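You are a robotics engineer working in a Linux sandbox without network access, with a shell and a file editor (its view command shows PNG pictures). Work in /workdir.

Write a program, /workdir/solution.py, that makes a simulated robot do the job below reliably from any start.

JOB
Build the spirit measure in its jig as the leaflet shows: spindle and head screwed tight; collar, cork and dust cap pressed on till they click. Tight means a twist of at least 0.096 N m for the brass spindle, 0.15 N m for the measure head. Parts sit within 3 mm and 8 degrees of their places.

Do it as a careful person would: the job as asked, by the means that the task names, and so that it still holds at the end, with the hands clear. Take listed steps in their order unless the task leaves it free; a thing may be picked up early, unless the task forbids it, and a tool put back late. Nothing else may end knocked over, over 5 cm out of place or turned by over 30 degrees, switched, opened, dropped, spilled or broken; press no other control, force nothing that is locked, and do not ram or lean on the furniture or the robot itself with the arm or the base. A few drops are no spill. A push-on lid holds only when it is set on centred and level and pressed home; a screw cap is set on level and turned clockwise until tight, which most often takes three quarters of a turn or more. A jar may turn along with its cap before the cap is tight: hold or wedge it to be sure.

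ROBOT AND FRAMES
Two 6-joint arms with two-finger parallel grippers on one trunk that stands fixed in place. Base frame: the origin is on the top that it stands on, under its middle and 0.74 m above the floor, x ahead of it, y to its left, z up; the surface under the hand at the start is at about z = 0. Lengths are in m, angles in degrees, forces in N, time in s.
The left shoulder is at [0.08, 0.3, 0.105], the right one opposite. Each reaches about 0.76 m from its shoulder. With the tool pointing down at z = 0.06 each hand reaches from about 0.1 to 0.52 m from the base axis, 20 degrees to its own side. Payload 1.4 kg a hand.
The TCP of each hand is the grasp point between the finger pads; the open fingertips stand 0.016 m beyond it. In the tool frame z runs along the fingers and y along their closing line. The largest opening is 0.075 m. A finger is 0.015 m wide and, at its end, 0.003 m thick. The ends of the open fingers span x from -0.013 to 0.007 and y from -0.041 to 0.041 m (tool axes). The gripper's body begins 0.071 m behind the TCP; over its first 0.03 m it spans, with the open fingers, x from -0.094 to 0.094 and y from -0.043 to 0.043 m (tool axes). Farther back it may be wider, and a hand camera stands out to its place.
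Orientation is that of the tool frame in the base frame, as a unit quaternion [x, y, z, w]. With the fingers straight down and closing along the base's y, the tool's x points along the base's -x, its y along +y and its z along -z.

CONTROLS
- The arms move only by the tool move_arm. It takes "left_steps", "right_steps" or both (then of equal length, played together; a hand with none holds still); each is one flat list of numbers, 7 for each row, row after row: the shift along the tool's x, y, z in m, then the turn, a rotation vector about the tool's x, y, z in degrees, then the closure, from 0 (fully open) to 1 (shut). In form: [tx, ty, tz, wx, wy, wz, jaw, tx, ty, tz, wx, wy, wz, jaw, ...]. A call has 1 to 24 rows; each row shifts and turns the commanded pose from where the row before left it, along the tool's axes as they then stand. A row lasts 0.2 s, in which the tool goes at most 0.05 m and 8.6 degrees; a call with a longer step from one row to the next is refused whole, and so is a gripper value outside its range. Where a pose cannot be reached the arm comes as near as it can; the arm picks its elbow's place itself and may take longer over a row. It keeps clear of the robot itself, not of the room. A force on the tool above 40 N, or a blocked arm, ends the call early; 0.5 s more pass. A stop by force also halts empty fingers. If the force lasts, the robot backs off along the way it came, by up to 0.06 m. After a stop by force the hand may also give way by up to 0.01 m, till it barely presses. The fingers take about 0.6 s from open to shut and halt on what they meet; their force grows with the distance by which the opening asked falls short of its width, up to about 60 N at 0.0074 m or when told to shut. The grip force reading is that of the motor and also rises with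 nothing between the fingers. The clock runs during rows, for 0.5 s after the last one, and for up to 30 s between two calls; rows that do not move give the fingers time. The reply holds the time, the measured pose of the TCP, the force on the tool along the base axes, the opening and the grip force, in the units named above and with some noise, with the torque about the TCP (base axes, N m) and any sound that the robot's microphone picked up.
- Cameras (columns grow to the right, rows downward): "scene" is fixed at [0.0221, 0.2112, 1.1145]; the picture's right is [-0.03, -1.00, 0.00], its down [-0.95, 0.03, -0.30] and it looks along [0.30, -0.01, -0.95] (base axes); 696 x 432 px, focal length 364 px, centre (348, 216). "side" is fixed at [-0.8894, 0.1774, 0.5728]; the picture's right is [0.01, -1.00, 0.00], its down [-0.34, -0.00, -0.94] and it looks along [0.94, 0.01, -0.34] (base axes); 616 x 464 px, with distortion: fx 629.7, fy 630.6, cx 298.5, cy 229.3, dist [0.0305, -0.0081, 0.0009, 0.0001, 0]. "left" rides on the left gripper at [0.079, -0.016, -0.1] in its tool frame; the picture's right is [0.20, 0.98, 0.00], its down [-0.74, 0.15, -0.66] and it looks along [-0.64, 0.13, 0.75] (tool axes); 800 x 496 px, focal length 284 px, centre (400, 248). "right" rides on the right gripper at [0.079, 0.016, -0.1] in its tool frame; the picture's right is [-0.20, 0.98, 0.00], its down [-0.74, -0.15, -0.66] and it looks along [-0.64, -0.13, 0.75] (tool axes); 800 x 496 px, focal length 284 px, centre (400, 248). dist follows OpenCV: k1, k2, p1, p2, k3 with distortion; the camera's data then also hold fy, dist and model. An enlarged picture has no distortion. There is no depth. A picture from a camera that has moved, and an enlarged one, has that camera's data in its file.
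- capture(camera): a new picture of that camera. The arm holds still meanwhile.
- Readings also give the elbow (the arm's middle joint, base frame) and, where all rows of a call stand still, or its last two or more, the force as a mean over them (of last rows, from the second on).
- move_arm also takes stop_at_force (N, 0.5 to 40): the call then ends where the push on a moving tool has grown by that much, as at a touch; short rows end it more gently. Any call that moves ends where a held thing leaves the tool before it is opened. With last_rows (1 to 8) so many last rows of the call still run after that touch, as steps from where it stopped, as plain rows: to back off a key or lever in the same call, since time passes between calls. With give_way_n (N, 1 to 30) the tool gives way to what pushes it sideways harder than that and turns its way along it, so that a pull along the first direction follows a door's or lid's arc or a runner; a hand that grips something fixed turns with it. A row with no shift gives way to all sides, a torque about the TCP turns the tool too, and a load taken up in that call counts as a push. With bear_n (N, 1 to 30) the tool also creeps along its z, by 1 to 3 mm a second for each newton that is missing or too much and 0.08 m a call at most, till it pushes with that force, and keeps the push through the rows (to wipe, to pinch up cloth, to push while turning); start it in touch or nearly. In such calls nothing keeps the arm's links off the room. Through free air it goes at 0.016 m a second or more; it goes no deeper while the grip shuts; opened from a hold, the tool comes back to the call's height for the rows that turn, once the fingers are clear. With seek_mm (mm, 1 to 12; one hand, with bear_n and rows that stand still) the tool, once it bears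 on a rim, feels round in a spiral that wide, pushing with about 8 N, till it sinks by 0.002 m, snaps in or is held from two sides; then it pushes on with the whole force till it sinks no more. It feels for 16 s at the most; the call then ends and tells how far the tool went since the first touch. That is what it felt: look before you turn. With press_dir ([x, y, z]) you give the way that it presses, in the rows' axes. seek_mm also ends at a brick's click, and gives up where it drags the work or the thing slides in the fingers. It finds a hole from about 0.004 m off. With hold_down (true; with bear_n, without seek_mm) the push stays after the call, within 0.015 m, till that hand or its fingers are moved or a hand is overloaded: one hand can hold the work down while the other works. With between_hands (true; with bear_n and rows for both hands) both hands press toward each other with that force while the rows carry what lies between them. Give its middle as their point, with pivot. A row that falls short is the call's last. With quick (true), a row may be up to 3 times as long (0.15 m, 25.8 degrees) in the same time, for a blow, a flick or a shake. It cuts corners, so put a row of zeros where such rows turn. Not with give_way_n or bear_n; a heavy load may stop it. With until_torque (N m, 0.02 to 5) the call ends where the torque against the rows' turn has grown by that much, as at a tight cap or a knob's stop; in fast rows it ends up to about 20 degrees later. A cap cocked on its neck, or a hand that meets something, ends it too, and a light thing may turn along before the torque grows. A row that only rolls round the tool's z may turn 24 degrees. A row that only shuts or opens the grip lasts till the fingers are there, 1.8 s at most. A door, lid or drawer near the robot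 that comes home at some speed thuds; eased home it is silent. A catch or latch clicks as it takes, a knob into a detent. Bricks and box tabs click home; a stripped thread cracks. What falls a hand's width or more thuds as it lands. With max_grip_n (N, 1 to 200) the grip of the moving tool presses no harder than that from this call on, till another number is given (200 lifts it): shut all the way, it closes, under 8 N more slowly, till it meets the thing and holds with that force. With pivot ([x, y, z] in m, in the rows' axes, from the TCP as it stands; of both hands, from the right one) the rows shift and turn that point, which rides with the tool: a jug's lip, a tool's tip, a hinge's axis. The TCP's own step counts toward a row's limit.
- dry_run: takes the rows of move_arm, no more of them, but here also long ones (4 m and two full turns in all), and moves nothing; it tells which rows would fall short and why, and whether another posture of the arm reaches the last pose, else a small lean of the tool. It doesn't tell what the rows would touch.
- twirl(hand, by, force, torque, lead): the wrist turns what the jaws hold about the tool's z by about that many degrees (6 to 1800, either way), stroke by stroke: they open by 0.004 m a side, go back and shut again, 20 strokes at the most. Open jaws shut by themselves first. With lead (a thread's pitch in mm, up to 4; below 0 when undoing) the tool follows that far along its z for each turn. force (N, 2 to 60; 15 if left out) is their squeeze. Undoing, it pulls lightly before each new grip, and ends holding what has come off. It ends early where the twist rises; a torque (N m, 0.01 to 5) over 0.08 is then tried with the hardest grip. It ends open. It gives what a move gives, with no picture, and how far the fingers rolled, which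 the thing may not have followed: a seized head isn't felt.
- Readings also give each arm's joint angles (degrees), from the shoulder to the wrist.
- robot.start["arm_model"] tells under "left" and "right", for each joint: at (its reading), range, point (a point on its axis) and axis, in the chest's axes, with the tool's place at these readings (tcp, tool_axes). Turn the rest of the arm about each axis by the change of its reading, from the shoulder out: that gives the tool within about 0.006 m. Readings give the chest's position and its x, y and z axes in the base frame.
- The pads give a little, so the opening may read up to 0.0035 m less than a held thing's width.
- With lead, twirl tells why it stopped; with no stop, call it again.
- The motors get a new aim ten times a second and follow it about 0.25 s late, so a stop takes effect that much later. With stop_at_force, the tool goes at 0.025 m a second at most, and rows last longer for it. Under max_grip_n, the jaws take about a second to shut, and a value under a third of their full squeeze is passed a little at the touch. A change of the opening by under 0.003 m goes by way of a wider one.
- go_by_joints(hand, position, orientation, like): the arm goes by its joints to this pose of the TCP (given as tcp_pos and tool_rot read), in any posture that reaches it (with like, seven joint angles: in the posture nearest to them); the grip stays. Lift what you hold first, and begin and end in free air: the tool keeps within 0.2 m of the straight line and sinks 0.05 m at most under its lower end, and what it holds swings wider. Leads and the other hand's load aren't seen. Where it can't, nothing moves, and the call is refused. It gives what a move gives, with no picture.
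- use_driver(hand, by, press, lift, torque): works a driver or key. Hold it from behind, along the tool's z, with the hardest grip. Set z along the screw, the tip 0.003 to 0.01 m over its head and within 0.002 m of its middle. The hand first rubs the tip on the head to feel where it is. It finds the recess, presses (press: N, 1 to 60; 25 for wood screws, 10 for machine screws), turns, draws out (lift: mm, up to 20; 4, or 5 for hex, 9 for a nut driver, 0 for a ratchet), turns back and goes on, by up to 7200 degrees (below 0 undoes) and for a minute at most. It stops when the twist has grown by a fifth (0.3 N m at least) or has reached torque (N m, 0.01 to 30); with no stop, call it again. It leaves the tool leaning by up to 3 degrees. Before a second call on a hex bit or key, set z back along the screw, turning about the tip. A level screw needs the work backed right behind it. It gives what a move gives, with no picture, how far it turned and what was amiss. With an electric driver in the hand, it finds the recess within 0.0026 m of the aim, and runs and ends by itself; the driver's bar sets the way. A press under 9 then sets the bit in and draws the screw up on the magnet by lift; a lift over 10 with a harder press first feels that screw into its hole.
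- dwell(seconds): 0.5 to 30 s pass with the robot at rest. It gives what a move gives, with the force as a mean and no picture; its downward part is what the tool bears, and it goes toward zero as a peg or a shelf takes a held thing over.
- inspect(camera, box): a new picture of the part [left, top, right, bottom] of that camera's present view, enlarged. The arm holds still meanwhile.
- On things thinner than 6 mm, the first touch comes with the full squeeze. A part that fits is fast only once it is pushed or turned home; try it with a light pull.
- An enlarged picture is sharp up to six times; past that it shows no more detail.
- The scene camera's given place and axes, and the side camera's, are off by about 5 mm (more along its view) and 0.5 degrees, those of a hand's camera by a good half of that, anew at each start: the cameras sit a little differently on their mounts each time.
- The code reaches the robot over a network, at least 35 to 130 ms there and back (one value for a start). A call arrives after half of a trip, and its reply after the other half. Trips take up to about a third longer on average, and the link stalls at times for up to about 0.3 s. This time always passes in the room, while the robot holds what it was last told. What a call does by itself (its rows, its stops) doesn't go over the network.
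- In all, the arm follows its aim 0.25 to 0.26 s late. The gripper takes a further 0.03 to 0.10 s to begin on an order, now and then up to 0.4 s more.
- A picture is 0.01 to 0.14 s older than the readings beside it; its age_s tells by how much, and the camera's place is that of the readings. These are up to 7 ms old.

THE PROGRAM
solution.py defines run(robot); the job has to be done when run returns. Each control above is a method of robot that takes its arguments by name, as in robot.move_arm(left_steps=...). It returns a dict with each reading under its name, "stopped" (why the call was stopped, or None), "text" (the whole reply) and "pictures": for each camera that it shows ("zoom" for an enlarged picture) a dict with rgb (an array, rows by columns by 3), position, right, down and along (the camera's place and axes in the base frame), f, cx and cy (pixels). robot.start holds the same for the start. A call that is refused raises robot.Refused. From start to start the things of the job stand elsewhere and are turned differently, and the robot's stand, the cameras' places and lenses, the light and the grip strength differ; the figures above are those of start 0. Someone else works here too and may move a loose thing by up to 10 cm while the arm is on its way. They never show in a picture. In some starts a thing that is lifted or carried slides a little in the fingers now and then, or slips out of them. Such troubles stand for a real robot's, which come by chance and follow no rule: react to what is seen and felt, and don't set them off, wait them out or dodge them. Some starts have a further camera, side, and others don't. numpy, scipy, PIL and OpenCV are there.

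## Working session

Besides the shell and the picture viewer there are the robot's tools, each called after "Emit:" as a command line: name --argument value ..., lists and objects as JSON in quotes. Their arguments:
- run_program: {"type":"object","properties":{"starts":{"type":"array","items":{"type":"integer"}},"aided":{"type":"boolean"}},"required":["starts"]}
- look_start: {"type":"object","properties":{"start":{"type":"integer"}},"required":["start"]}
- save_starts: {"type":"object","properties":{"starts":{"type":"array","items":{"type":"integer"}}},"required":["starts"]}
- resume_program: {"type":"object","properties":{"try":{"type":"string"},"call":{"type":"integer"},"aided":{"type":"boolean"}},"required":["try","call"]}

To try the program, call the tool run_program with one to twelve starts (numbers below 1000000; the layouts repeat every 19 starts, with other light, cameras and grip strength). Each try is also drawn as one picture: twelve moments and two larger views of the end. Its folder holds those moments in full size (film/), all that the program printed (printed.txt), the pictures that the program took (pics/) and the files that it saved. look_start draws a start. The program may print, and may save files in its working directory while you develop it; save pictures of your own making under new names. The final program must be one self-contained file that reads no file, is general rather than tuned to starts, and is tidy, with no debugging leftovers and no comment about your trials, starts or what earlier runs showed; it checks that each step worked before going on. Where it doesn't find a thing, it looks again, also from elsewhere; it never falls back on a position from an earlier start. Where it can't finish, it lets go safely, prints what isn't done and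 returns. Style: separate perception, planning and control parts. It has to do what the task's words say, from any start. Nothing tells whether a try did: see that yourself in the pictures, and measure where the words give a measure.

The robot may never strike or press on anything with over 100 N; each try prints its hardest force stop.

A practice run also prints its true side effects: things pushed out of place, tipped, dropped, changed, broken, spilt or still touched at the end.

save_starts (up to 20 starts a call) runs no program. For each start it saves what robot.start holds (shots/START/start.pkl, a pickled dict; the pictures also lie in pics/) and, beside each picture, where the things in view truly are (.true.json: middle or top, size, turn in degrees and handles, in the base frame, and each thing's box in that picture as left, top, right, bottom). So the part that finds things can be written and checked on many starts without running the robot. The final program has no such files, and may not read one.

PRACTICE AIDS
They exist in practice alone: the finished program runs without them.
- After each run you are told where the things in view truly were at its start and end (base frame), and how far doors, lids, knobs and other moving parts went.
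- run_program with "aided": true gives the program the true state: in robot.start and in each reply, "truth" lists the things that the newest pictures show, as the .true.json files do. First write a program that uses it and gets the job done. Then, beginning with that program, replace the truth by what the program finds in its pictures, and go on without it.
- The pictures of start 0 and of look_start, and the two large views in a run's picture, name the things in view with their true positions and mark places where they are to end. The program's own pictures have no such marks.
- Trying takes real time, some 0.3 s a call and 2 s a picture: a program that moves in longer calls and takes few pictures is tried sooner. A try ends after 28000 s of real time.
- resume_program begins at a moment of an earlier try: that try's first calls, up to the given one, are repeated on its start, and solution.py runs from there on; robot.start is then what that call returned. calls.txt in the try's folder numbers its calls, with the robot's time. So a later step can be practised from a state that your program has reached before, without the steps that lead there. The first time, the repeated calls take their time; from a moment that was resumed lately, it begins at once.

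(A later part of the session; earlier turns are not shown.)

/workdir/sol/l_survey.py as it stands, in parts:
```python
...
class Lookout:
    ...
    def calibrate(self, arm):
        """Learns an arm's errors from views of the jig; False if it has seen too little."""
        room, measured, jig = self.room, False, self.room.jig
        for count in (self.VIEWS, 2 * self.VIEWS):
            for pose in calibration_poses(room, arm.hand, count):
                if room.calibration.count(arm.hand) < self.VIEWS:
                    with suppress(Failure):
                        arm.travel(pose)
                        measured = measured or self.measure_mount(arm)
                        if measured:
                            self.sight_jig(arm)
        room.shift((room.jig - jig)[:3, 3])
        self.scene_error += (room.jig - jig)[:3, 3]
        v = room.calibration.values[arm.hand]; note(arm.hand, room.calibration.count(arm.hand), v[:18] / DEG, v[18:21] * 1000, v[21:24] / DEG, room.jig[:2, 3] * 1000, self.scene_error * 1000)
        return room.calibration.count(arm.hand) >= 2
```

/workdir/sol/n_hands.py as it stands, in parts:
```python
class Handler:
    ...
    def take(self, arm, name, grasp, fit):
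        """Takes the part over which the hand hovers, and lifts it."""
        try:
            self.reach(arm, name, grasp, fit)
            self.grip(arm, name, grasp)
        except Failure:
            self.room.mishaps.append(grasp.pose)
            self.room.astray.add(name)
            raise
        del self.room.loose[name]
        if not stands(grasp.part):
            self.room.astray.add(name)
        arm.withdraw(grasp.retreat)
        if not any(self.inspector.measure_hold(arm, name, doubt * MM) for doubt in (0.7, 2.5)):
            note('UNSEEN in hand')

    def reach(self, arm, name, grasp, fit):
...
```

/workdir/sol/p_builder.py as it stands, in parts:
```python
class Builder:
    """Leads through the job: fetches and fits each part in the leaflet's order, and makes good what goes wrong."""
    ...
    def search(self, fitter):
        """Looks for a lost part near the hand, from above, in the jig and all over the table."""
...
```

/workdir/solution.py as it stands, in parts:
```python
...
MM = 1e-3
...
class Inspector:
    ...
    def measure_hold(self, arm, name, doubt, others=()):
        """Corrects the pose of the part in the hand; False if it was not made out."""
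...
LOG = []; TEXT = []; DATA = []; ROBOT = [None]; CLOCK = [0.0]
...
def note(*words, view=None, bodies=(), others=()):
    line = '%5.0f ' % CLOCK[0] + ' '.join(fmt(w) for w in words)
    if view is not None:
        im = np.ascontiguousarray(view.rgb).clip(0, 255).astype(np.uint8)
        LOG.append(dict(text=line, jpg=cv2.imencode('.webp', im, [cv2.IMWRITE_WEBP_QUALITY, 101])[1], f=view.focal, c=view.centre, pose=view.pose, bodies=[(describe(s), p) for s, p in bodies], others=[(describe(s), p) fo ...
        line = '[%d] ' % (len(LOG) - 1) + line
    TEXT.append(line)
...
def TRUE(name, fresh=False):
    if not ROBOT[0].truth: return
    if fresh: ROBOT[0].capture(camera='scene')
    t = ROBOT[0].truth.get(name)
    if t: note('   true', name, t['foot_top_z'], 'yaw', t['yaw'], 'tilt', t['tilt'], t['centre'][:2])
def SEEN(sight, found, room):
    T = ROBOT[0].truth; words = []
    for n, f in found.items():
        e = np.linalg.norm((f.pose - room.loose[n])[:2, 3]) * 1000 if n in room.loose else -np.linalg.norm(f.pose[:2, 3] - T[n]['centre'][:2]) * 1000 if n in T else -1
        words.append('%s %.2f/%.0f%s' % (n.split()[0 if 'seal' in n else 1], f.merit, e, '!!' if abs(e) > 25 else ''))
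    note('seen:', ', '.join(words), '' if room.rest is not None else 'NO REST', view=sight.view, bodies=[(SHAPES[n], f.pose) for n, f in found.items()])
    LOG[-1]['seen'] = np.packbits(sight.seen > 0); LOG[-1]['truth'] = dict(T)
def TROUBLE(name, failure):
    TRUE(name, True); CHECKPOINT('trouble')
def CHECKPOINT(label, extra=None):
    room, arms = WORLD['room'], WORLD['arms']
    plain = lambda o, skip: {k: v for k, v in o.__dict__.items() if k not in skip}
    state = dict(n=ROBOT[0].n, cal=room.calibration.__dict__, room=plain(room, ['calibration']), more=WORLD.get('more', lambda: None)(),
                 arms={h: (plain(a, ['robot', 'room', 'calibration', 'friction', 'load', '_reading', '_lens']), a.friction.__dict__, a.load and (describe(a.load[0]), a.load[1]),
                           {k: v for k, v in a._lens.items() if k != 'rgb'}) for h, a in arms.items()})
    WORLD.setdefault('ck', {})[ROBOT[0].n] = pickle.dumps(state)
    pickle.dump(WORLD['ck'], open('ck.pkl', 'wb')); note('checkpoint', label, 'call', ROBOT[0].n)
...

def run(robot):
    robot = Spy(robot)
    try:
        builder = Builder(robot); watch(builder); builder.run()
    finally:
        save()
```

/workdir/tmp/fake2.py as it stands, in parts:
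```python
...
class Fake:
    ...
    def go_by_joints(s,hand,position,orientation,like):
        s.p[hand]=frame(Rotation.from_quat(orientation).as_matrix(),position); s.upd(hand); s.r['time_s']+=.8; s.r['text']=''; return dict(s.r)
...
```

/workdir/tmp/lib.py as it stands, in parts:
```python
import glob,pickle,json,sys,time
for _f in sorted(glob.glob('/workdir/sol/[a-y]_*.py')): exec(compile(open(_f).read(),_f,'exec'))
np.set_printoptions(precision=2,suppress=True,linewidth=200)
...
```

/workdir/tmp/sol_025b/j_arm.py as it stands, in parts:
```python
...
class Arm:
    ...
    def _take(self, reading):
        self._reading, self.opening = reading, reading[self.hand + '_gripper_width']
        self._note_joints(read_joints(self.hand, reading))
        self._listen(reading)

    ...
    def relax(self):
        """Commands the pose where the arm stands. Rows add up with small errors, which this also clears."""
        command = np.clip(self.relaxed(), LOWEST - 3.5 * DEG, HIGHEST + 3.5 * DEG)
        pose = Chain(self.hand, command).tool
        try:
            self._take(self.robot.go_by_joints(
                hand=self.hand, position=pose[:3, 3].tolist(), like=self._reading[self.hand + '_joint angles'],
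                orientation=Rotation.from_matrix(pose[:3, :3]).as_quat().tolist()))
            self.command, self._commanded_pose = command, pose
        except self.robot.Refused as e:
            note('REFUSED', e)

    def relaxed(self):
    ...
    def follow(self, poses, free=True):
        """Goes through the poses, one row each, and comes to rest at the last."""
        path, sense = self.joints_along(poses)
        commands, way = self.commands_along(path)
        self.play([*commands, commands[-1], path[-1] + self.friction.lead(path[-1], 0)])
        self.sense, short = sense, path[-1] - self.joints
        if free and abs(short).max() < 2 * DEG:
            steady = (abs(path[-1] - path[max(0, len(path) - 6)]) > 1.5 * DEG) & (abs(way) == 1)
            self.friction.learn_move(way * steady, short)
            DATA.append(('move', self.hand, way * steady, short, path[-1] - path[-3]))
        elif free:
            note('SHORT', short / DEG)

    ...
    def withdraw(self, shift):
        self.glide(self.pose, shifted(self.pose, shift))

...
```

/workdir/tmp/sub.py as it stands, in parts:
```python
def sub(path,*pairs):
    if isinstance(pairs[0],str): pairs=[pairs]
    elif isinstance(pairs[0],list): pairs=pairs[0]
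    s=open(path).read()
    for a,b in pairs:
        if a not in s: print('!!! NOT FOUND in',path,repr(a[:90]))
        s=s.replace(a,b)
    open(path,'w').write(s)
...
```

```bash
cd /workdir && cat sol/h_plan.py
```

```text
# ======================================================================================
# Planning
# ======================================================================================

def hand_spheres(hand, opening):
    """Spheres (x, y, z, radius) in the tool frame that cover the fingers, the gripper and its camera."""
    spheres = []
    for back in np.array([0, 8, 16, 24, 33, 42, 51, 60, 68, 80]) * MM:
        width, thickness = (np.interp(back, Fingers.BACK, v) for v in (Fingers.WIDTH, Fingers.THICKNESS))
        radius = min(thickness / 2, 8 * MM)
        for x in np.linspace(radius, width - radius, int(width / max(7 * MM, 1.5 * radius)) + 2):
            for y in {radius, thickness - radius}:
                spheres += [(Fingers.EDGE - x, side * (opening / 2 + y), FINGERTIP - radius - back, radius)
                            for side in (-1, 1)]
    spheres += [(x, y, -.088, .018) for x in np.linspace(-.09, .005, 5) for y in (-.035, 0, .035)]
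    spheres += [(-.044, 0, z, .045) for z in (-.12, -.15)] + [(-.044, 0, z, .058) for z in (-.18, -.23)]
    spheres += [(x, -.016 * SIDES[hand], -.103, r) for x, r in ((.08, .02), (.05, .012), (.02, .012))]
    return np.array(spheres)


def load_spheres(shape, pose):
    """Spheres that cover a held part, whose pose is given in the tool frame."""
    points = [AROUND[::3] * (shape.width_above(z) / 2 - 3 * MM) + UP * z for z in (3 * MM, shape.height - 3 * MM)]
    if shape.bar is not None:
        points.append([[x, 0, 3 * MM] for x in np.linspace(-1, 1, 9) * shape.extent])
    points = apply(pose, np.vstack(points))
    return np.c_[points, np.full(len(points), 3 * MM)]


def link_spheres(chain):
    """Spheres that cover the upper arm and the forearm."""
    t = np.linspace(0, 1, 7)[:, None]
    points = np.vstack([chain.points[k] + (chain.points[k + 1] - chain.points[k]) * t for k in (1, 2)])
    return np.c_[points, np.repeat([.045, .06], 7)]


def moved_spheres(pose, spheres):
    return np.c_[apply(pose, spheres[:, :3]), spheres[:, 3]]


def outside(*excess):
    """The distance from a box-like body, given how far a point is beyond each pair of its faces."""
    excess = np.array(excess)
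    return np.linalg.norm(np.maximum(excess, 0), axis=0) + np.minimum(excess.max(0), 0)


def box_distance(points, pose, half_x, half_y, top):
    x, y, z = apply(inverse(pose), points).T
    return outside(abs(x) - half_x, abs(y) - half_y, z - top)


def part_distance(points, shape, pose):
    x, y, z = apply(inverse(pose), points).T
    foot = shape.corners[shape.corners[:, 0] > 0.85 * shape.radius, 1].max()
    stem = shape.corners[shape.corners[:, 1] >= min(foot + 1 * MM, shape.height), 0].max()
    radial = np.hypot(x, y)
    distance = np.minimum(outside(radial - shape.radius, z - foot, -z), outside(radial - stem, z - shape.height, -z))
    if shape.bar is not None:
        distance = np.minimum(distance, box_distance(points, pose, shape.bar[0], shape.bar[1], shape.bar[3]))
    return distance


def mast_distance(points):
    """The distance from the pole that leans backward on the robot's trunk."""
    along, points = rot_y(-25 * DEG)[:, 2], points - UP * 0.1
    return np.linalg.norm(points - np.outer(np.maximum(points @ along, 0), along), axis=1) - 0.025


def guard_distance(hand, pose):
    """How far a hand keeps from where the robot's own guard halts it, near the arms' bases and the trunk."""
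    spheres = [(x, side * y, z, r) for x, y, z, r in ((-2, 36, -3, 53), (1, 56, -49, 50), (-59, 37, -57, 69))
               for side in (-1, 1)] + [(89, -18 * SIDES[hand], -109, 54)]
    x, y, z, radius = moved_spheres(pose, np.array(spheres) * MM).T
    ahead, across = x - arm_base('left')[0], abs(abs(y) - arm_base('left')[1])
    found = [outside(abs(ahead) - .005, across - .071, z - .036), outside(np.hypot(ahead, across) - .019, z - .115),
             outside(np.hypot(x, y) - .009, z - .044)]
    return (np.min(found, 0) - radius).min()


class Room:
    """What stands where, and how far a set of spheres keeps from it."""
    FAR = 0.04
    LEEWAY = 12 * MM
    WALL = 0.47    # from the jig, which is bolted to the bench, toward the leaflet
    RANGE = 0.6    # from the jig to the farthest place of a loose thing

    def __init__(self, calibration):
        self.calibration = calibration
        self.leaflet = self.rest = None
        self.loose = {}
        self.trust = {}         # the merit of the sightings on which the loose parts' poses rest
        self.astray = set()     # the parts that may have fallen over
        self.built = {}
        self.arms = {}
        self.mishaps = []       # tool poses in which a grasp has failed
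        self.mistaken = []      # (name, place) where a closer look did not bear a sighting out

    @property
    def jig(self):
        return self.calibration.jig

    def knows(self, name):
        return name in self.loose and self.trust.get(name, 1.0) > 0.26

    def make_sure(self, name, pose):
        """Notes the pose of a loose part that has been seen close up."""
        self.loose[name], self.trust[name] = pose, 0.5
        self.astray.discard(name)

    def on_rest(self, points):
        return box_distance(points, self.rest, *REST_HALF, 1) < 0 if self.rest is not None else points[..., 2] > 1

    def on_plate(self, points):
        return box_distance(points, self.jig, *Jig.HALF, 1) < 0

    def level(self, point):
        """The height of what is under a point."""
        return REST_HEIGHT * self.on_rest(point) + Jig.THICKNESS * self.on_plate(point)

    def under(self, point):
        """The names of the flat things that are under a point."""
        return ('rest',) * int(self.on_rest(point)) + ('plate',) * int(self.on_plate(point))

    def shift(self, shift):
        """Corrects the places of all that was seen beside the jig."""
        self.leaflet = shifted(self.leaflet, shift)
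        self.rest = None if self.rest is None else shifted(self.rest, shift)
        self.loose = {name: shifted(pose, shift) for name, pose in self.loose.items()}

    def open_spots(self, step):
        """A grid of the places on the table where loose things can be."""
        spots = disc(step, self.jig[:3, 3], self.RANGE)
        spheres = np.c_[spots + UP * 5 * MM, np.zeros(len(spots))]
        return spots[self.distances(spheres, ('rest', 'plate', *self.loose)) > 0]

    def bodies(self, ignore=()):
        """The (shape, pose) of every part that is loose or in the jig."""
        poses = {**self.loose, **{name: self.jig @ pose for name, pose in self.built.items()}}
        return [(SHAPES[name], pose) for name, pose in poses.items() if name not in ignore]

    def bodies_near(self, point, ignore=()):
        """The parts and the jig, as far as they can hide what is at the point."""
        bodies = [(Jig(), self.jig), *self.bodies(ignore)]
        return [(shape, pose) for shape, pose in bodies if np.linalg.norm(pose[:2, 3] - point[:2]) < 0.15]

    def distances(self, spheres, ignore=()):
        """For each sphere its distance from the nearest thing that stands on the table."""
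        points = spheres[:, :3]
        found = [outside(np.hypot(points[:, 0], points[:, 1]) - 0.05, points[:, 2] - 0.11), mast_distance(points)]
        found += [box_distance(points, upright(arm_base(hand) * [1, 1, 0]), .04, .105, .01) for hand in SIDES]
        if self.leaflet is not None:
            x, y, z = apply(inverse(self.leaflet), points).T
            found.append(outside(abs(x) - 0.225, (-0.1 - y) * 0.852 + z * 0.524, z - 0.27, y - 0.13))
            backward = self.jig[:3, 1] * np.sign(self.jig[:3, 1] @ self.leaflet[:3, 1])
            found.append(self.WALL - (points - self.jig[:3, 3]) @ backward)
        if self.jig is not None and 'jig' not in ignore:
            x, y, z = abs(apply(inverse(self.jig), points)).T
            found += [outside(np.hypot(x - Jig.BOLT[0], y - Jig.BOLT[1]) - Jig.BOLT_RADIUS, z - Jig.BOLT[2]),
                      outside(x - Jig.BLOCK[0], y - Jig.BLOCK[1], z - Jig.TOP)]
            if 'plate' not in ignore:
                found.append(outside(x - Jig.HALF[0], y - Jig.HALF[1], z - Jig.THICKNESS - 1 * MM))
        if self.rest is not None and 'rest' not in ignore:
            found.append(box_distance(points, self.rest, *REST_HALF, REST_HEIGHT))
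        low, high = points.min(0) - 0.17, points.max(0) + 0.17
        found += [part_distance(points, shape, pose) for shape, pose in self.bodies(ignore)
                  if np.all((pose[:3, 3] > low) & (pose[:3, 3] < high + 0.05))]
        return np.min(found, 0) - spheres[:, 3]

    def clearance(self, hand, pose, spheres, ignore=(), slack=0.0, leeway=0.0):
        """How far the arm keeps from everything with its tool at the pose; -1 if out of reach.

        slack widens the joints' ranges, and leeway gives up some of the margin round the robot's own body.
        """
        joints = self.calibration.motor_joints(hand, pose, slack)
        if joints is None:
            return -1.0
        shift = self.calibration.shift(hand)
        chain = Chain(hand, joints, shift)
        links, tool = link_spheres(chain), moved_spheres(pose, spheres)
        bulk = tool[tool[:, 3] > 7 * MM]
        found = [self.distances(np.vstack([tool, links[8:]]), ignore).min(), self.FAR,
                 2 * (bulk[:, 2] - bulk[:, 3]).min(), guard_distance(hand, shifted(chain.tool, -shift)) - 6 * MM + leeway,
                 gap(bulk, np.vstack([links[:5], np.r_[chain.points[0] * [1, 1, .4], .05]])) + leeway]
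        found += [gap(np.vstack([bulk, links]), other) - 0.02 for name, other in self.arms.items() if name != hand]
        return min(found)


def gap(some, others):
    """The least distance between two sets of spheres."""
    return (np.linalg.norm(some[:, None, :3] - others[:, :3], axis=2) - some[:, 3:] - others[:, 3]).min()


def stance_of(hand, pose):
    """A tool pose as distance and bearing from the arm's base, height, turn off that bearing, and tilt."""
    x, y, _ = pose[:3, 3] - arm_base(hand)
    heading, tilt = heading_and_tilt(pose)
    bearing = np.arctan2(y, x)
    return np.array([np.hypot(x, y), bearing, pose[2, 3], wrap(heading - bearing), tilt])


def pose_of(hand, stance):
    distance, bearing, height, turn, tilt = stance
    position = arm_base(hand) * [1, 1, 0] + rot_z(bearing)[:, 0] * distance + UP * height
    return tool_pose(position, bearing + turn, tilt)


def stance_path(hand, stances, step=32 * MM, turn=6 * DEG):
    """Poses through the stances in steps that fit into one row each."""
    poses = []
    for a, b in zip(stances, stances[1:]):
        distance, bearing, height, twisting, tilt = b - a
        length = np.linalg.norm([distance, bearing * max(a[0], b[0]), height])
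        count = int(np.ceil(max(length / step, np.hypot(bearing + twisting, tilt) / turn) - 0.02))
        poses += [pose_of(hand, a + (b - a) * k / count) for k in range(1, count + 1)]
    return poses


def straight_path(start, goal, step):
    move = untwist(inverse(start) @ goal)
    count = max(1, int(np.ceil(max(np.linalg.norm(move[:3]) / step, np.linalg.norm(move[3:]) / (5 * DEG)))))
    return [start @ twist(move * k / count) for k in range(1, count + 1)]


def raised(room, hand, stance, height, distance):
    """The nearest stance within reach that is at least that high and at most that far out."""
    for nearer in (0, .03, .06, .1):
        for straighten in (1, .5, 0):
            for more_tilt in np.arange(0, 56, 5) * DEG:
                other = np.array([min(stance[0], distance) - nearer, stance[1], max(stance[2], height),
                                  stance[3] * straighten, stance[4] + more_tilt])
                joints = room.calibration.motor_joints(hand, pose_of(hand, other))
                if joints is not None and joints[3] < 81 * DEG and joints[2] > 34 * DEG:
                    return other
    return stance


def tilted_into_reach(room, hand, pose):
    """The pose, tilted about the fingertips by as little as keeps the wrist off its end."""
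    tip = frame(None, apply(pose, UP * FINGERTIP))
    for axis in (pose[:3, 1], rot_z(stance_of(hand, pose)[1])[:, 1]):
        for more_tilt in np.arange(0, 40, 1.0) * DEG:
            other = tip @ twist(np.r_[0, 0, 0, -axis * more_tilt]) @ inverse(tip) @ pose
            if room.calibration.motor_joints(hand, other) is not None:
                return other
    return pose


class Route:
    """Finds a way through free air for a hand, as low and direct as is safe."""
    DETOURS = ((.1, 9), (.125, 9), (.15, 9), (.1, .3), (.18, 9), (.15, .3), (.21, 9), (.15, .22), (.24, 9), (.21, .3))

    def __init__(self, room, hand, start, goal, spheres):
        self.room, self.hand, self.spheres, self.goal = room, hand, spheres, goal
        self.ends = [stance_of(hand, start), stance_of(hand, goal)]
        self.slack = (3.5 if room.calibration.motor_joints(hand, start) is not None else 7) * DEG
        self.ends = [raised(room, hand, end, 0, 9) if room.calibration.motor_joints(hand, pose_of(hand, end), self.slack) is None
                     else end for end in self.ends]
        self.tight = [(pose[:3, 3], max(room.clearance(hand, pose_of(hand, end), spheres, slack=np.pi), least))
                      for pose, end, least in zip((start, goal), self.ends, (-0.1, -0.03))]

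    def is_free(self, stances, margin):
        """Near its ends a way need not keep more clear of things than the ends themselves do."""
        for pose in stance_path(self.hand, stances, 16 * MM, 3 * DEG):
            wanted = min(margin, *(least - 2 * MM + 15 * margin * np.linalg.norm(pose[:3, 3] - end)
                                   for end, least in self.tight))
            if self.room.clearance(self.hand, pose, self.spheres, slack=self.slack) < wanted:
                return False
        return True

    def detours(self):
        a, b = self.ends
        yield [a, b]
        for height, distance in self.DETOURS:
            via = ((a, 9), (a, distance), (b, distance), (b, 9))
            yield [a, *(raised(self.room, self.hand, stance, height, far) for stance, far in via), b]

    def roam(self, margin):
        """Grows a tree of free legs from each end till the two meet."""
        random, trees, (a, b) = np.random.default_rng(0), [[[end]] for end in self.ends], self.ends
        for _ in range(150):
            stance = a + (b - a) * np.clip(random.uniform(-.6, 1.6), 0, 1) + random.normal(0, [.05, .15, .04, .4, .2])
            stance, met = raised(self.room, self.hand, stance, random.uniform(0.05, 0.25), 9), []
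            for tree in trees:
                branch = min(tree, key=lambda way: np.linalg.norm((way[-1] - stance) * [1, .4, 1, .1, .1]))
                if self.is_free([branch[-1], stance], margin):
                    tree.append(branch + [stance])
                    met.append(tree[-1])
            if len(met) == 2:
                return met[0] + met[1][-2::-1]
        return None

    def poses(self):
        for margin in (20 * MM, 10 * MM, 2 * MM):
            way = next((way for way in self.detours() if self.is_free(way, margin)), None) or self.roam(margin)
            if way:
                return stance_path(self.hand, way) or [self.goal]
        raise Failure(f'the {self.hand} hand has no free way')


def parking_pose(room, hand):
    """A folded pose, turned away from the other arm as far as the room allows."""
    spheres = hand_spheres(hand, FULL_OPENING)
    poses = [pose_of(hand, [distance, SIDES[hand] * bearing * DEG, .13, 0, 0])
             for bearing in (75, 55, 95, 35, 15, -5, -25) for distance in (.2, .15)]
    return max(poses, key=lambda pose: room.clearance(hand, pose, spheres))


def lookout_poses(room, hand):
    """Free poses from which a hand's camera sees the table round its arm."""
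    spheres = hand_spheres(hand, FULL_OPENING)
    poses = [pose_of(hand, [distance, bearing * DEG, .13, 0, tilt * DEG])
             for distance, tilt, way in ((.2, -10, 1), (.42, 10, -1)) for bearing in np.arange(-100, 101, 40) * way]
    return [pose for pose in poses if room.clearance(hand, pose, spheres) > 0.025
            and np.linalg.norm((pose - room.jig)[:2, 3]) < room.RANGE]


def viewing_poses(room, hand, target, ranges):
    """Free poses whose tool points at the target from one of the ranges."""
    spheres, bearing = hand_spheres(hand, FULL_OPENING), stance_of(hand, frame(None, target))[1]
    poses = [tool_pose(target, bearing + turn * DEG, tilt * DEG) @ frame(None, -UP * distance)
             for turn in (0, -25, 25, -50, 50, -75, 75) for tilt in (0, 15, 30, 45, 58) for distance in ranges]
    return [pose for pose in poses if pose[2, 3] > 0.11 and room.clearance(hand, pose, spheres) > 0.035]


def calibration_poses(room, hand, count):
    """Views of the jig from postures that differ as much as they can."""
    poses = viewing_poses(room, hand, room.jig[:3, 3], (.12, .15, .19, .24, .3))
    if not poses:
        return []
    joints = np.array([room.calibration.motor_joints(hand, pose) for pose in poses]) * [1.5, 1, 1, 1, 1, .6]
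    distances = np.array([np.linalg.norm((pose - room.jig)[:3, 3]) for pose in poses])
    chosen = [int(np.argmin(abs(joints[:, 4]) + abs(joints[:, 5]) + 8 * abs(distances - 0.17)))]
    while len(chosen) < min(count, len(poses)):
        novelty = np.linalg.norm(joints[:, None] - joints[chosen], axis=2).min(1)
        chosen.append(int(np.argmax(novelty / (0.1 + distances))))
    return [poses[k] for k in chosen[:1] + sorted(chosen[1:], key=lambda k: joints[k, 5])]
```

```bash
cd /workdir && cat sol/i_carry.py
```

```text
RANK_COST = 0.7


def stack_top(room):
    return max([Jig.TOP] + [pose[2, 3] + SHAPES[name].height for name, pose in room.built.items()])


def grasp_pose(part, heading, tilt, grip):
    """The tool's pose on a standing part, with the pads' lowest corner at the grip's height over its foot.

    The more the tool tilts, the nearer to that corner the pads take the part.
    """
    edge = Fingers.EDGE if tilt >= 0 else Fingers.EDGE - Fingers.WIDTH[0]
    corner = part[:3, 3] + UP * grip - rot_z(heading)[:, 0] * edge * max(0.0, 1 - abs(tilt) / (45 * DEG))
    return tool_pose(corner, heading, tilt) @ frame(None, (-edge, 0, -FINGERTIP))


def usual_width(name):
    return SHAPES[name].width_above(STEPS[name].grip * MM)


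def wide_opening(width):
    """The opening with which the fingers pass a part that wide."""
    return min(width + 18 * MM, FULL_OPENING)


@dataclass
class Grasp:
    """A way to take a part from the table or to put it there; retreat leads from it into free air.

    grip is the height of the fingertips over the point that lies so far along the part's axis.
    """
    hand: str
    part: np.ndarray
    heading: float
    tilt: float
    grip: float
    along: float
    width: float
    retreat: np.ndarray = None
    cost: float = 0.0

    @property
    def pose(self):
        return grasp_pose(self.part @ frame(None, UP * self.along), self.heading, self.tilt, self.grip)

    @property
    def hover(self):
        return shifted(self.pose, self.retreat)

    @property
    def held(self):
        return inverse(self.pose) @ self.part


def posture_cost(room, hand, pose):
    """Grows as the wrist turns, as the joints near their ends and as the elbow straightens."""
    joints = room.calibration.motor_joints(hand, pose, np.pi)
    near_end = np.maximum(0, 1 - np.minimum(joints - LOWEST, HIGHEST - joints) / (10 * DEG))
    straight = max(0, 2 - joints[2] / (28 * DEG))
    return 0.5 * (joints[4] ** 2 + joints[5] ** 2) + (near_end ** 2).sum() + 2 * straight ** 2


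def mishap_cost(room, pose):
    """Grows near the poses in which a grasp has failed."""
    apart = [untwist(inverse(failed) @ pose) / np.repeat([25 * MM, 25 * DEG], 3) for failed in room.mishaps]
    return sum(1.5 * np.exp(-difference @ difference) for difference in apart)


def plan_grasp(room, hand, name, part, heading, tilt, grip, leeway=0.0):
    """The grasp with that heading, tilt and height of the fingertips, or None if there is no room for it.

    A part that does not stand is taken near its middle, with the fingers closing square to its axis.
    """
    shape, along = SHAPES[name], 0.0
    if not stands(part):
        along = 0.55 * shape.height
        grip = max(grip, 1.5 * MM - apply(part, UP * along)[2])
        if np.sin(lean_of(part)) > 0.14:
            heading += wrap(np.arctan2(part[1, 2], part[0, 2]) - heading, np.pi)
    grasp = Grasp(hand, part, heading, tilt, grip, along, shape.width_above(along + grip))
    pose, spheres = grasp.pose, hand_spheres(hand, wide_opening(grasp.width))
    ignore = (name, *room.under(shape.middle(part)))
    clearance = room.clearance(hand, pose, spheres, ignore, leeway=leeway)
    if clearance < 3 * MM or room.distances(moved_spheres(pose, hand_spheres(hand, grasp.width)), ignore).min() < 0:
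        return None
    rise = max(shape.height - along - grip + 18 * MM, 68 * MM - apply(pose, UP * FINGERTIP)[2], 35 * MM)
    on_stack = np.linalg.norm((part - room.jig)[:2, 3]) < shape.radius
    if on_stack:
        rise = max(rise, stack_top(room) + 12 * MM - shape.lowest(part))
    for slant in [0.0] if on_stack else dict.fromkeys((0.0, tilt / 2, tilt)):
        retreat = (UP - rot_z(heading)[:, 0] * np.tan(slant)) * rise
        grasp.retreat = retreat * min(1, 0.1 / np.linalg.norm(retreat))
        least = min(room.clearance(hand, shifted(pose, grasp.retreat * share), spheres, ignore, leeway=leeway)
                    for share in (.25, .5, 1))
        if least >= 3 * MM:
            tight = max(0, 1 - min(least, clearance) / (20 * MM))
            grasp.cost = posture_cost(room, hand, pose) + mishap_cost(room, pose) + 3 * tight ** 2 + abs(slant)
            return grasp
    return None


def grasps(room, hand, name, part, tilt, grip, thorough=False):
    """All grasps of a standing part with that tilt and height of the fingertips, best first."""
    bearing = stance_of(hand, part)[1]
    found = (plan_grasp(room, hand, name, part, bearing + turn * DEG, tilt, grip, room.LEEWAY * thorough)
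             for turn in range(-90, 91, 5 if thorough else 15))
    return sorted((grasp for grasp in found if grasp), key=lambda grasp: grasp.cost)


@dataclass
class Fitting:
    """The yaw at which a held part goes down the jig's axis, and how far it can be turned from there."""
    yaw: float
    stroke: float
    cost: float


def plan_fitting(room, hand, name, held):
    """The best way to bring a part that is held so into the jig, or None."""
    step, spheres = STEPS[name], hand_spheres(hand, wide_opening(usual_width(name)))

    def cost_at(yaw):
        poses = [upright(room.jig[:3, 3] + UP * height, yaw) @ inverse(held)
                 for height in (stack_top(room) + 14 * MM, step.seat * MM)]
        clearance = min(room.clearance(hand, pose, spheres, ('jig', name, *room.built)) for pose in poses)
        if clearance < 8 * MM:
            return np.inf
        return posture_cost(room, hand, poses[0]) + 3 * max(0, 1 - clearance / (25 * MM)) ** 2

    ahead = stance_of(hand, room.jig)[1] - heading_and_tilt(inverse(held))[0]
    if step.action == 'screw':
        yaws = ahead + np.arange(-90, 91, 15) * DEG
        costs = [cost_at(yaw) for yaw in yaws]
        options = [Fitting(yaws[j], yaws[j] - yaws[i], max(costs[i:j + 1]) / 4 + 3 / (yaws[j] - yaws[i]) - 1.3)
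                   for i in range(len(yaws)) for j in range(i + 4, len(yaws))]
    elif SHAPES[name].bar is not None:
        options = [Fitting(yaw, 0.0, cost_at(yaw)) for yaw in yaw_of(room.jig) + np.array([0, np.pi])]
    else:
        options = [Fitting(yaw, 0.0, cost_at(yaw)) for yaw in ahead + np.arange(-60, 61, 20) * DEG]
    return min((option for option in options if option.cost < np.inf), key=lambda option: option.cost, default=None)


def usual_holds(name, tilt):
    """How a part may sit in the tool frame when it is taken for the jig with that tilt."""
    turns = (0,) if SHAPES[name].bar is None else (0, 45, 90, 135)
    return [inverse(grasp_pose(np.eye(4), turn * DEG, tilt, STEPS[name].grip * MM)) for turn in turns]


def workable_holds(room, name, hands):
    """(hand, tilt, hold) with which a part can go into the jig; the nearer hand and the best tilts come first."""
    for hand in sorted(hands, key=lambda hand: reach_to(hand, room.jig[:3, 3])):
        for tilt in np.array(STEPS[name].tilts) * DEG:
            held = next((held for held in usual_holds(name, tilt) if plan_fitting(room, hand, name, held)), None)
            if held is not None:
                yield hand, tilt, held


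def plan_direct(room, name, part, ways):
    """The best grasp from which the part can go straight into the jig, or None. ways lists (hand, tilt)."""
    options, step = [], STEPS[name]
    for hand, tilt in ways:
        found = grasps(room, hand, name, part, tilt, step.grip * MM)
        for grasp in found[:1] if SHAPES[name].bar is None else found:
            fitting = plan_fitting(room, hand, name, grasp.held)
            if fitting is not None:
                rank = step.tilts.index(round(tilt / DEG))
                options.append((grasp.cost + fitting.cost + 0.4 * rank + 3 * reach_to(hand, room.jig[:3, 3]), grasp))
    return min(options, key=lambda option: option[0], default=(0, None))[1]


def put_downs(room, name, hand, tilt, grip, dislike, each=1):
    """Ways to put a part down near the jig and clear of everything, at the least disliked spots first."""
    spots = disc(0.03, room.jig[:3, 3], 0.36)
    spots = spots[spots[:, 0] > 0.1]
    spots = spots[np.argsort(dislike(spots))]
    margins = room.distances(np.c_[spots + UP * 5 * MM, np.full(len(spots), SHAPES[name].extent)], (name,))
    for margin in (45 * MM, 25 * MM, 15 * MM):
        for spot in spots[margins > margin][:25]:
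            yield from grasps(room, hand, name, upright(spot), tilt, grip)[:each]


def reach_to(hand, spots):
    return np.linalg.norm((spots - arm_base(hand))[..., :2], axis=-1)


def lowest_grip(tilt):
    """The least height of the fingertips at which the tilted hand and its camera clear the table."""
    spheres = moved_spheres(grasp_pose(np.eye(4), 0, tilt, 0), hand_spheres('left', 0))
    return (spheres[:, 3] - spheres[:, 2])[spheres[:, 3] > 7 * MM].max() + 2 * MM


def tip_height(tool):
    """The height of the fingertips' lowest corner."""
    return apply(tool, [(Fingers.EDGE - x, 0, FINGERTIP) for x in (0, Fingers.WIDTH[0])])[:, 2].min()


def release_pose(name, held, heading, tilt, spot=(0, 0, 0)):
    """The tool's pose in which the held part, or else the fingertips, come down on the table over the spot."""
    shape, tool = SHAPES[name], tool_pose(np.zeros(3), heading, tilt)
    lowest = min(shape.lowest(tool @ held), tip_height(tool) - 0.5 * MM)
    return shifted(tool, spot - np.r_[shape.middle(tool @ held)[:2], lowest])


def releases(name, held):
    """(rank, tilt, height of the fingertips) with which a held part can be let go, best first.

    Below rank 10 it then stands, perhaps after rocking; from there on it lies on its side.
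    """
    level = heading_and_tilt(inverse(held))[1]
    for first, aim in ((0, level), (10, level - np.sign(level) * np.pi / 2)):
        for rank, short in enumerate(np.array([0, 5, 10, 15]) * DEG, first):
            tilt = aim - np.clip(aim, -short, short)
            grip = tip_height(release_pose(name, held, 0.0, tilt))
            if abs(tilt) < 75 * DEG and grip > lowest_grip(tilt) and (first == 0 or FALLEN[name]):
                yield rank, tilt, grip


def righting_grasps(room, name, part, hand):
    """The grasps of a part that has fallen, each with the rank of the best way to let it go again."""
    if np.sin(lean_of(part)) > 0.14:
        headings = np.arctan2(part[1, 2], part[0, 2]) + np.array([0, np.pi])
    else:
        headings = stance_of(hand, part)[1] + np.arange(-90, 91, 30) * DEG
    ends = [part, turned_over(name, part)] if name in REVERSIBLE and lean_of(part) > 60 * DEG else [part]
    for end, heading, tilt, grip in product(ends, headings, np.arange(-44, 61, 4) * DEG, (-5 * MM, -2 * MM)):
        grasp = plan_grasp(room, hand, name, end, heading, tilt, grip)
        if grasp is not None:
            for rank, _, _ in islice(releases(name, grasp.held), 1):
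                yield rank, grasp


def plan_righting(room, name, hands):
    """The grasp of a fallen part that best leads to its standing again."""
    options = []
    for hand in hands:
        found = [(rank, grasp.cost + 100 * grasp.grip + heading_and_tilt(inverse(grasp.held))[1] ** 2, grasp)
                 for rank, grasp in righting_grasps(room, name, room.loose[name], hand)]
        for _, cost, grasp in sorted(found, key=lambda option: RANK_COST * option[0] + option[1])[:4]:
            with suppress(Failure):
                options.append((cost + plan_put_down(room, name, hand, grasp.held).cost, grasp))
    if not options:
        raise Failure(f'no hand can take the {name} as it lies')
    return min(options, key=lambda option: option[0])[1]


def plan_put_down(room, name, hand, held):
    """A way to put the held part down: upright, or else on its side so that it can be stood up next."""
    for rank, tilt, grip in releases(name, held):
        ways = put_downs(room, name, hand, tilt, grip, lambda spots: abs(reach_to(hand, spots) - 0.3), 13)
        for put in islice(ways, 26):
            part = release_pose(name, held, put.heading, tilt, put.part[:3, 3]) @ held
            if rank < 10 or any(rank < 3 for rank, _ in righting_grasps(room, name, part, hand)):
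                put.cost += RANK_COST * rank
                return put
    raise Failure(f'there is no place to put the {name} down')


def grip_heights(name, part, tilt):
    """The heights at which the fingertips hold a standing part well while the hand clears the table."""
    shape, lowest = SHAPES[name], max(STEPS[name].grip * MM, lowest_grip(tilt) - part[2, 3])
    return [grip for grip in np.arange(lowest, shape.height - 3.6 * MM, 4 * MM)
            if shape.width_above(grip + 3.3 * MM) > shape.width_above(grip) - 4 * MM]


def relay_grasps(room, name, part, hands, thorough):
    """Grasps of a loose part at any tilt. A thorough search tries all heights, more headings and less margin."""
    tilts = [-10, 0, 10, 20, 30, 40, 46, 52, 58, 63] + [-30, -20, 49, 51, 53, 55, 60, 66, 68, 70, 72] * thorough
    found = []
    for hand in hands:
        for tilt in np.array(tilts) * DEG:
            for grip in grip_heights(name, part, tilt)[:None if thorough else 2]:
                found += grasps(room, hand, name, part, tilt, grip, thorough)[:1]
    return sorted(found, key=lambda grasp: grasp.cost + 2 * grasp.tilt ** 2 + 20 * grasp.grip)


def plan_relay(room, name, take, ways):
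    """A way to put the part down, once it is taken so, at a place from which it can go into the jig; or None."""
    def dislike(spots):
        return (abs(reach_to(take.hand, spots) - 0.3 - 0.25 * take.tilt) + 2 * abs(reach_to(ways[0][0], spots) - 0.3)
                + 0.3 * np.linalg.norm(spots - take.part[:3, 3], axis=1))

    for put in put_downs(room, name, take.hand, take.tilt, take.grip, dislike):
        part = upright(put.part[:3, 3], yaw_of(take.part) + put.heading - take.heading)
        if plan_direct(room, name, part, ways):
            return put
    return None


def plan_transfer(room, name, hands):
    """A grasp of a loose part, and one for putting it down on the way if it cannot go straight into the jig.

    A part that seems to be just too far or too near gets the benefit of the doubt, till the hand sees it close up.
    """
    part, ways = room.loose[name], [way[:2] for way in workable_holds(room, name, hands)]
    best_tilts = list(dict.fromkeys(tilt for _, tilt in ways))[:4 if STEPS[name].action == 'press' else 3]
    ways = [(hand, tilt) for hand, tilt in ways if tilt in best_tilts]
    take = plan_direct(room, name, part, ways)
    if take is not None:
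        return take, None
    nearest = min(hands, key=lambda hand: reach_to(hand, part[:3, 3]))
    outward = unit((part[:3, 3] - arm_base(nearest)) * [1, 1, 0]) * np.sign(0.3 - reach_to(nearest, part[:3, 3]))
    for thorough, benefit in ((False, 0), (True, 0), (True, 10 * MM), (True, 22 * MM)) if ways else ():
        for take in relay_grasps(room, name, shifted(part, outward * benefit), hands, thorough)[:12]:
            put = plan_relay(room, name, take, ways)
            if put is not None:
                return take, put
    raise Failure(f'no hand can bring the {name} to the jig')


def plan_retake(room, name, hands):
    """The hand that can best work on a part in the jig, and how it would hold it."""
    for hand, _, held in workable_holds(room, name, hands):
        return hand, held
    raise Failure(f'no hand can reach the {name} in the jig')


def plan_inspection(room, name, hands):
    """A hand and a pose from which its camera has a good look at a loose part."""
    shape, part, options = SHAPES[name], room.loose[name], []
    points, others = apply(part, shape.skin()[0]), room.bodies_near(shape.middle(part), (name,))
    for hand in hands:
        for pose in viewing_poses(room, hand, shape.middle(part), (.11, .15, .2)):
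            eye = apply(pose, [.079, 0, -.1])
            cost = 6 * (1 - unhidden(points, eye, others).mean()) + 12 * np.linalg.norm(eye - shape.middle(part))
            options.append((cost + posture_cost(room, hand, pose) + mishap_cost(room, pose), hand, pose))
    if not options:
        raise Failure(f'no hand gets a good look at the {name}')
    return min(options, key=lambda option: option[0])[1:]
```

```bash
cd /workdir && grep -c UNSEEN runs/02[1-9]*/notes.txt | grep -v ":0" ; grep -h "REFUSED" runs/02[1-9]*/notes.txt | cut -c1-200 | sort | uniq -c | sort -rn | head; grep -n "note(\|DATA\|CLOCK\|SEEN(\|TROUBLE\|TRUE(\|CHECKPOINT\|LOG\[\|report" sol/*.py | cut -c1-140; python -c "import pyflakes" ; python -c "import pycodestyle"
```

```text
sol/f_parts.py:113:    note('attitude', name, best.support, best.points, best.colour, best.merit, 'rests' * best.resting, 'lean', lean_of(be
sol/g_calib.py:53:        DATA.append(('sighting', hand, joints, sense, seen, fit.covariance, self._first_jig))
sol/j_arm.py:125:            DATA.append(('call', CLOCK[0], self.hand, self.command, self.joints, reading[self.hand + '_wrist_force'], readi
sol/j_arm.py:147:            note('REFUSED', e)
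sol/j_arm.py:200:            DATA.append(('move', self.hand, way * steady, short, path[-1] - path[-3]))
sol/j_arm.py:202:            note('SHORT', short / DEG)
sol/j_arm.py:226:        DATA.append(('nudge', self.hand, change, self.joints - start))
sol/l_survey.py:118:        SEEN(sight, found, room)
sol/l_survey.py:162:            note('mount', arm.hand, fit.support, untwist(arm._given_mount @ inverse(view.pose) @ fit.pose) * 1000, view=
sol/l_survey.py:176:        note('jig', arm.hand, fit.support, untwist(inverse(room.jig) @ fit.pose) * np.repeat([1000, 1 / DEG], 3), view=v
sol/l_survey.py:195:        v = room.calibration.values[arm.hand]; note(arm.hand, room.calibration.count(arm.hand), v[:18] / DEG, v[18:21] *
sol/m_eyes.py:30:        note('locate', name, fit.support, (fit.position - guess[:3, 3]) * 1000, 'z', fit.position[2] * 1000, view=view, bod
sol/m_eyes.py:52:        note('held', name, fit.support, new[:3, 3] * 1000, (new - held)[:3, 3] * 1000, new[:2, 2] / DEG, view=view, bodies=
sol/m_eyes.py:63:        note('check', fit.support, slid * 1000)
sol/m_eyes.py:81:        note('stack', fit.support, untwist(inverse(self.room.jig @ middle) @ fit.pose) * np.repeat([1000, 1 / DEG], 3), vie
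sol/m_eyes.py:97:        note('guide', fit.support, fit.points, (inverse(jig) @ fit.pose)[:3, 3] * 1000, (inverse(jig) @ fit.pose)[:2, 2] / 
sol/m_eyes.py:108:        note('seat', name, fit.support, (inverse(jig) @ fit.pose)[:3, 3] * 1000, (inverse(jig) @ fit.pose)[:2, 2] / DEG, v
sol/n_hands.py:24:            note('UNSEEN in hand')
sol/n_hands.py:32:            note('reach', miss * 1000)
sol/n_hands.py:48:        note('shut', name, arm.opening * 1000, arm._reading[arm.hand + '_finger_force'])
sol/n_hands.py:65:            note('lower', shape.lowest(arm.pose @ arm.load[1]) * 1000, tip_height(arm.pose) * 1000, 'lean', lean_of(arm.po
sol/n_hands.py:75:        arm.withdraw(put.retreat); TRUE(name, True)
sol/o_fitter.py:112:            note('line', miss * 1000, turn / DEG, 'over', (self.height - self.entry) * 1000)
sol/o_fitter.py:131:            self.report('seen')
sol/o_fitter.py:134:        self.report('dip')
sol/o_fitter.py:137:            self.report('wiggle')
sol/o_fitter.py:140:            self.report('dip')
sol/o_fitter.py:142:        self.report('seen')
sol/o_fitter.py:150:        note('farther', farther * 1000)
sol/o_fitter.py:164:    def report(self, word):
sol/o_fitter.py:167:        note(word, 'h', self.height * 1000, 'off', local[:2] * 1000, 'lean', lean_of(inverse(self.axis) @ arm.pose @ sel
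sol/o_fitter.py:174:            self.report('lower')
sol/o_fitter.py:181:            self.report('lower')
sol/o_fitter.py:193:            self.report('press %d' % force)
sol/o_fitter.py:197:        self.report('eased')
sol/o_fitter.py:239:        self.report('shut')
sol/o_fitter.py:251:            note('turn %.0f twist %.2f strained %.0f' % (thread.turned / DEG, torque, thread.strained / DEG))
sol/o_fitter.py:264:            TRUE(self.name)
sol/o_fitter.py:266:        self.report('relaxed')
sol/p_builder.py:86:        note('grasp', take.hand, take.tilt / DEG, take.heading / DEG, 'grip', take.grip * 1000)
sol/p_builder.py:172:                note('FAILURE', name, failure); TROUBLE(name, failure)
sol/p_builder.py:195:                note('=====', name); CHECKPOINT(name)
sol/p_builder.py:197:                TRUE(name, True)
sol/p_builder.py:199:            import traceback; note(traceback.format_exc())Traceback (most recent call last):
  File "<string>", line 1, in <module>
    import pyflakes
ModuleNotFoundError: No module named 'pyflakes'
Traceback (most recent call last):
  File "<string>", line 1, in <module>
    import pycodestyle
ModuleNotFoundError: No module named 'pycodestyle'
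```

```bash
cd /workdir && grep -h FAILURE runs/02[1359]*/notes.txt | sed 's/^ *[0-9]* FAILURE //' | sed 's/^[a-z]* [a-z]* //' | sed -E 's/(push bar|return spring|chrome housing|brass spindle|red seal|sight tube|green seal|measure head|copper collar|tapered cork|dust cap)/X/' | sort | uniq -c | sort -rn
```

```text
     12 no hand can bring the X to the jig
     11 the X is no longer there
      5 the X is not where it was seen
      3 the right hand lost its part
      3 the left hand lost its part
      3 the fingers missed the X
      3 the fingers do not get to the X
      2 the X cannot be brought to the jig as it is held
      1 the X is not as it was seen
      1 the X cannot be taken
```

```bash
cd /workdir && cp -r sol tmp/sol_029 && cat > tmp/edit.py <<'E'
exec(open('/workdir/tmp/sub.py').read())
sub('sol/j_arm.py', """        try:
            self._take(self.robot.go_by_joints(""", """        with suppress(self.robot.Refused):
            self._take(self.robot.go_by_joints(""")
sub('sol/j_arm.py', """        except self.robot.Refused as e:
            note('REFUSED', e)
""", "")
sub('sol/j_arm.py', """        elif free:
            note('SHORT'""", """        elif free:  #dev
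            note('SHORT'""")
sub('sol/n_hands.py', """        if not any(self.inspector.measure_hold(arm, name, doubt * MM) for doubt in (0.7, 2.5)):
            note('UNSEEN in hand')
""", """        if not self.inspector.measure_hold(arm, name, 0.7 * MM):
            self.inspector.measure_hold(arm, name, 2.5 * MM)
""")
sub('sol/n_hands.py', "        arm.withdraw(put.retreat); TRUE(name, True)", "        arm.withdraw(put.retreat)\n        TRUE(name, True)")
sub('sol/l_survey.py', "self.scene_error * 1000)\n", "self.scene_error * 1000)  #dev\n")
sub('sol/p_builder.py', "import traceback; note(traceback.format_exc())", "import traceback; note(traceback.format_exc())  #dev")
E
python tmp/edit.py && cat > tidy.py <<'E'
"""Builds the final solution.py from sol/ without the development lines, and lints it."""
import ast, glob, re, sys
src = ''.join(open(f).read() for f in sorted(glob.glob('/workdir/sol/[a-y]_*.py')))
src += '''

def run(robot):
    Builder(robot).run()
'''
DEV = re.compile(r'(note|SEEN|TROUBLE|TRUE|CHECKPOINT|DATA\.append|self\.report)\(|LOG\[')
lines, drop = src.split('\n'), set()
for node in ast.walk(ast.parse(src)):
    if isinstance(node, (ast.Expr, ast.Assign)) and DEV.match(ast.get_source_segment(src, node) if node.lineno == node.end_lineno and DEV.search(lines[node.lineno - 1]) else ''):
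        if DEV.match(lines[node.lineno - 1].strip()) or lines[node.lineno - 1].endswith('#dev'):
            drop.add(node.lineno)
        else:
            print('MIXED', lines[node.lineno - 1])
    if isinstance(node, ast.FunctionDef) and node.name == 'report':
        drop |= set(range(node.lineno, node.end_lineno + 2))
out = '\n'.join(l for k, l in enumerate(lines, 1) if k not in drop and not l.endswith('#dev'))
out = re.sub(r'\n{4,}', '\n\n\n', out)
out = re.sub(r'([^\n])\n{1,2}(def |class |@dataclass|# =====+\n# [A-Z])', lambda m: m.group(0) if m.group(1) == '=' and not m.group(2).startswith('#') and False else m.group(1) + '\n\n\n' + m.group(2), out)
out = re.sub(r'(@dataclass[^\n]*)\n\n\nclass', r'\1\nclass', out)
out = re.sub(r'(# =====+\n# [^\n]*\n# =====+)\n+', r'\1\n\n', out)
tree = ast.parse(out)
open(sys.argv[1] if len(sys.argv) > 1 else '/workdir/solution.py', 'w').write(out)
for k, l in enumerate(out.split('\n'), 1):
    if len(l) > 120: print('long', k, len(l), l.strip()[:60])
    if re.search(r'\bnote\(|DATA|CLOCK|SEEN|TROUBLE|TRUE\(|CHECKPOINT|LOG\b|report|#dev', l): print('dev', k, l)
words = re.findall(r'[A-Za-z_]\w*', out)
from collections import Counter
count = Counter(words)
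defined = set()
for node in ast.walk(tree):
    if isinstance(node, (ast.FunctionDef, ast.ClassDef)): defined.add(node.name)
    if isinstance(node, ast.Name) and isinstance(node.ctx, ast.Store): defined.add(node.id)
    if isinstance(node, ast.Attribute) and isinstance(node.ctx, ast.Store): defined.add(node.attr)
    if isinstance(node, ast.alias): defined.add(node.name)
loads = {n.id for n in ast.walk(tree) if isinstance(n, ast.Name) and isinstance(n.ctx, ast.Load)} | {n.attr for n in ast.walk(tree) if isinstance(n, ast.Attribute) and isinstance(n.ctx, ast.Load)}
print('unused:', sorted(defined - loads - {'_', '__init__', 'run', 'numpy'}))
for f in ast.walk(tree):
    if isinstance(f, ast.FunctionDef):
        st = {n.id for n in ast.walk(f) if isinstance(n, ast.Name) and isinstance(n.ctx, ast.Store)} | {a.arg for a in f.args.args}
        ld = {n.id for n in ast.walk(f) if isinstance(n, ast.Name) and isinstance(n.ctx, ast.Load)}
        if st - ld - {'_', 'self'}: print('unused in', f.name, st - ld - {'_', 'self'})
import builtins
glob_names = {n.name for n in tree.body if isinstance(n, (ast.FunctionDef, ast.ClassDef))} | {n.id for s in tree.body if isinstance(s, ast.Assign) for n in ast.walk(s) if isinstance(n, ast.Name) and isinstance(n.ctx, ast.Store)} | {(a.asname or a.name) for s in tree.body if isinstance(s, (ast.Import, ast.ImportFrom)) for a in s.names} | set(dir(builtins))
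def check(f, outer):
    own = {n.id for n in ast.walk(f) if isinstance(n, ast.Name) and isinstance(n.ctx, ast.Store)} | {a.arg for n in ast.walk(f) if isinstance(n, ast.arguments) for a in n.args + [x for x in (n.vararg, n.kwarg) if x]} | {n.name for n in ast.walk(f) if isinstance(n, (ast.FunctionDef, ast.ExceptHandler))}
    miss = {n.id for n in ast.walk(f) if isinstance(n, ast.Name) and isinstance(n.ctx, ast.Load)} - own - outer
    if miss: print('UNDEFINED in', f.name, miss)
for s in tree.body:
    for f in ([s] if isinstance(s, ast.FunctionDef) else [x for x in s.body if isinstance(x, ast.FunctionDef)] if isinstance(s, ast.ClassDef) else []): check(f, glob_names)
print(len(out.split('\n')), 'lines')
E
python tidy.py tmp/final.py
```

```text
long 275 121 'chrome housing': Shape(faces('chrome', (7.1, 0), (23, 0), (
long 276 121 (20.65, 20), (20.65, 7.9), (8.1, 7.9), (7.1, 6.9)), creases=
long 356 121 self.pin = Shape(faces('steel', (0, level / MM), (radius, le
long 833 124 + [level_grid(0, .027, .004, .006) + [side * .068, 0, 0] for
long 954 121 """The best of a fit that starts at the guess, one that seek
long 1105 121 self.pose, self.support, self.points, self.resting = fit.pos
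long 1123 123 found += [Attitude(sight, name, shifted(shape.laid(rotation,
long 1205 125 slopes[:, first:first + size] = np.hstack([by_joint - by_shi
long 1400 122 2 * (bulk[:, 2] - bulk[:, 3]).min(), guard_distance(hand, sh
long 1474 129 self.ends = [raised(room, hand, end, 0, 9) if room.calibrati
long 2286 125 coarse, spots = (grid[np.linalg.norm(grid - eye, axis=1) < r
long 2450 124 fit = best_fit(view, stack, jig @ middle, np.array([1.5 * MM
long 2471 123 view = arm.look(np.vstack([self.stack_corners(), *(part_corn
long 2474 124 fits = [best_fit(view, shape, jig @ guess, spread, [arm.fing
unused: ['on_level']
unused in centred {'name'}
unused in contains {'margin'}
unused in outline {'eye', 'spacing'}
unused in __init__ {'feature'}
3114 lines
```

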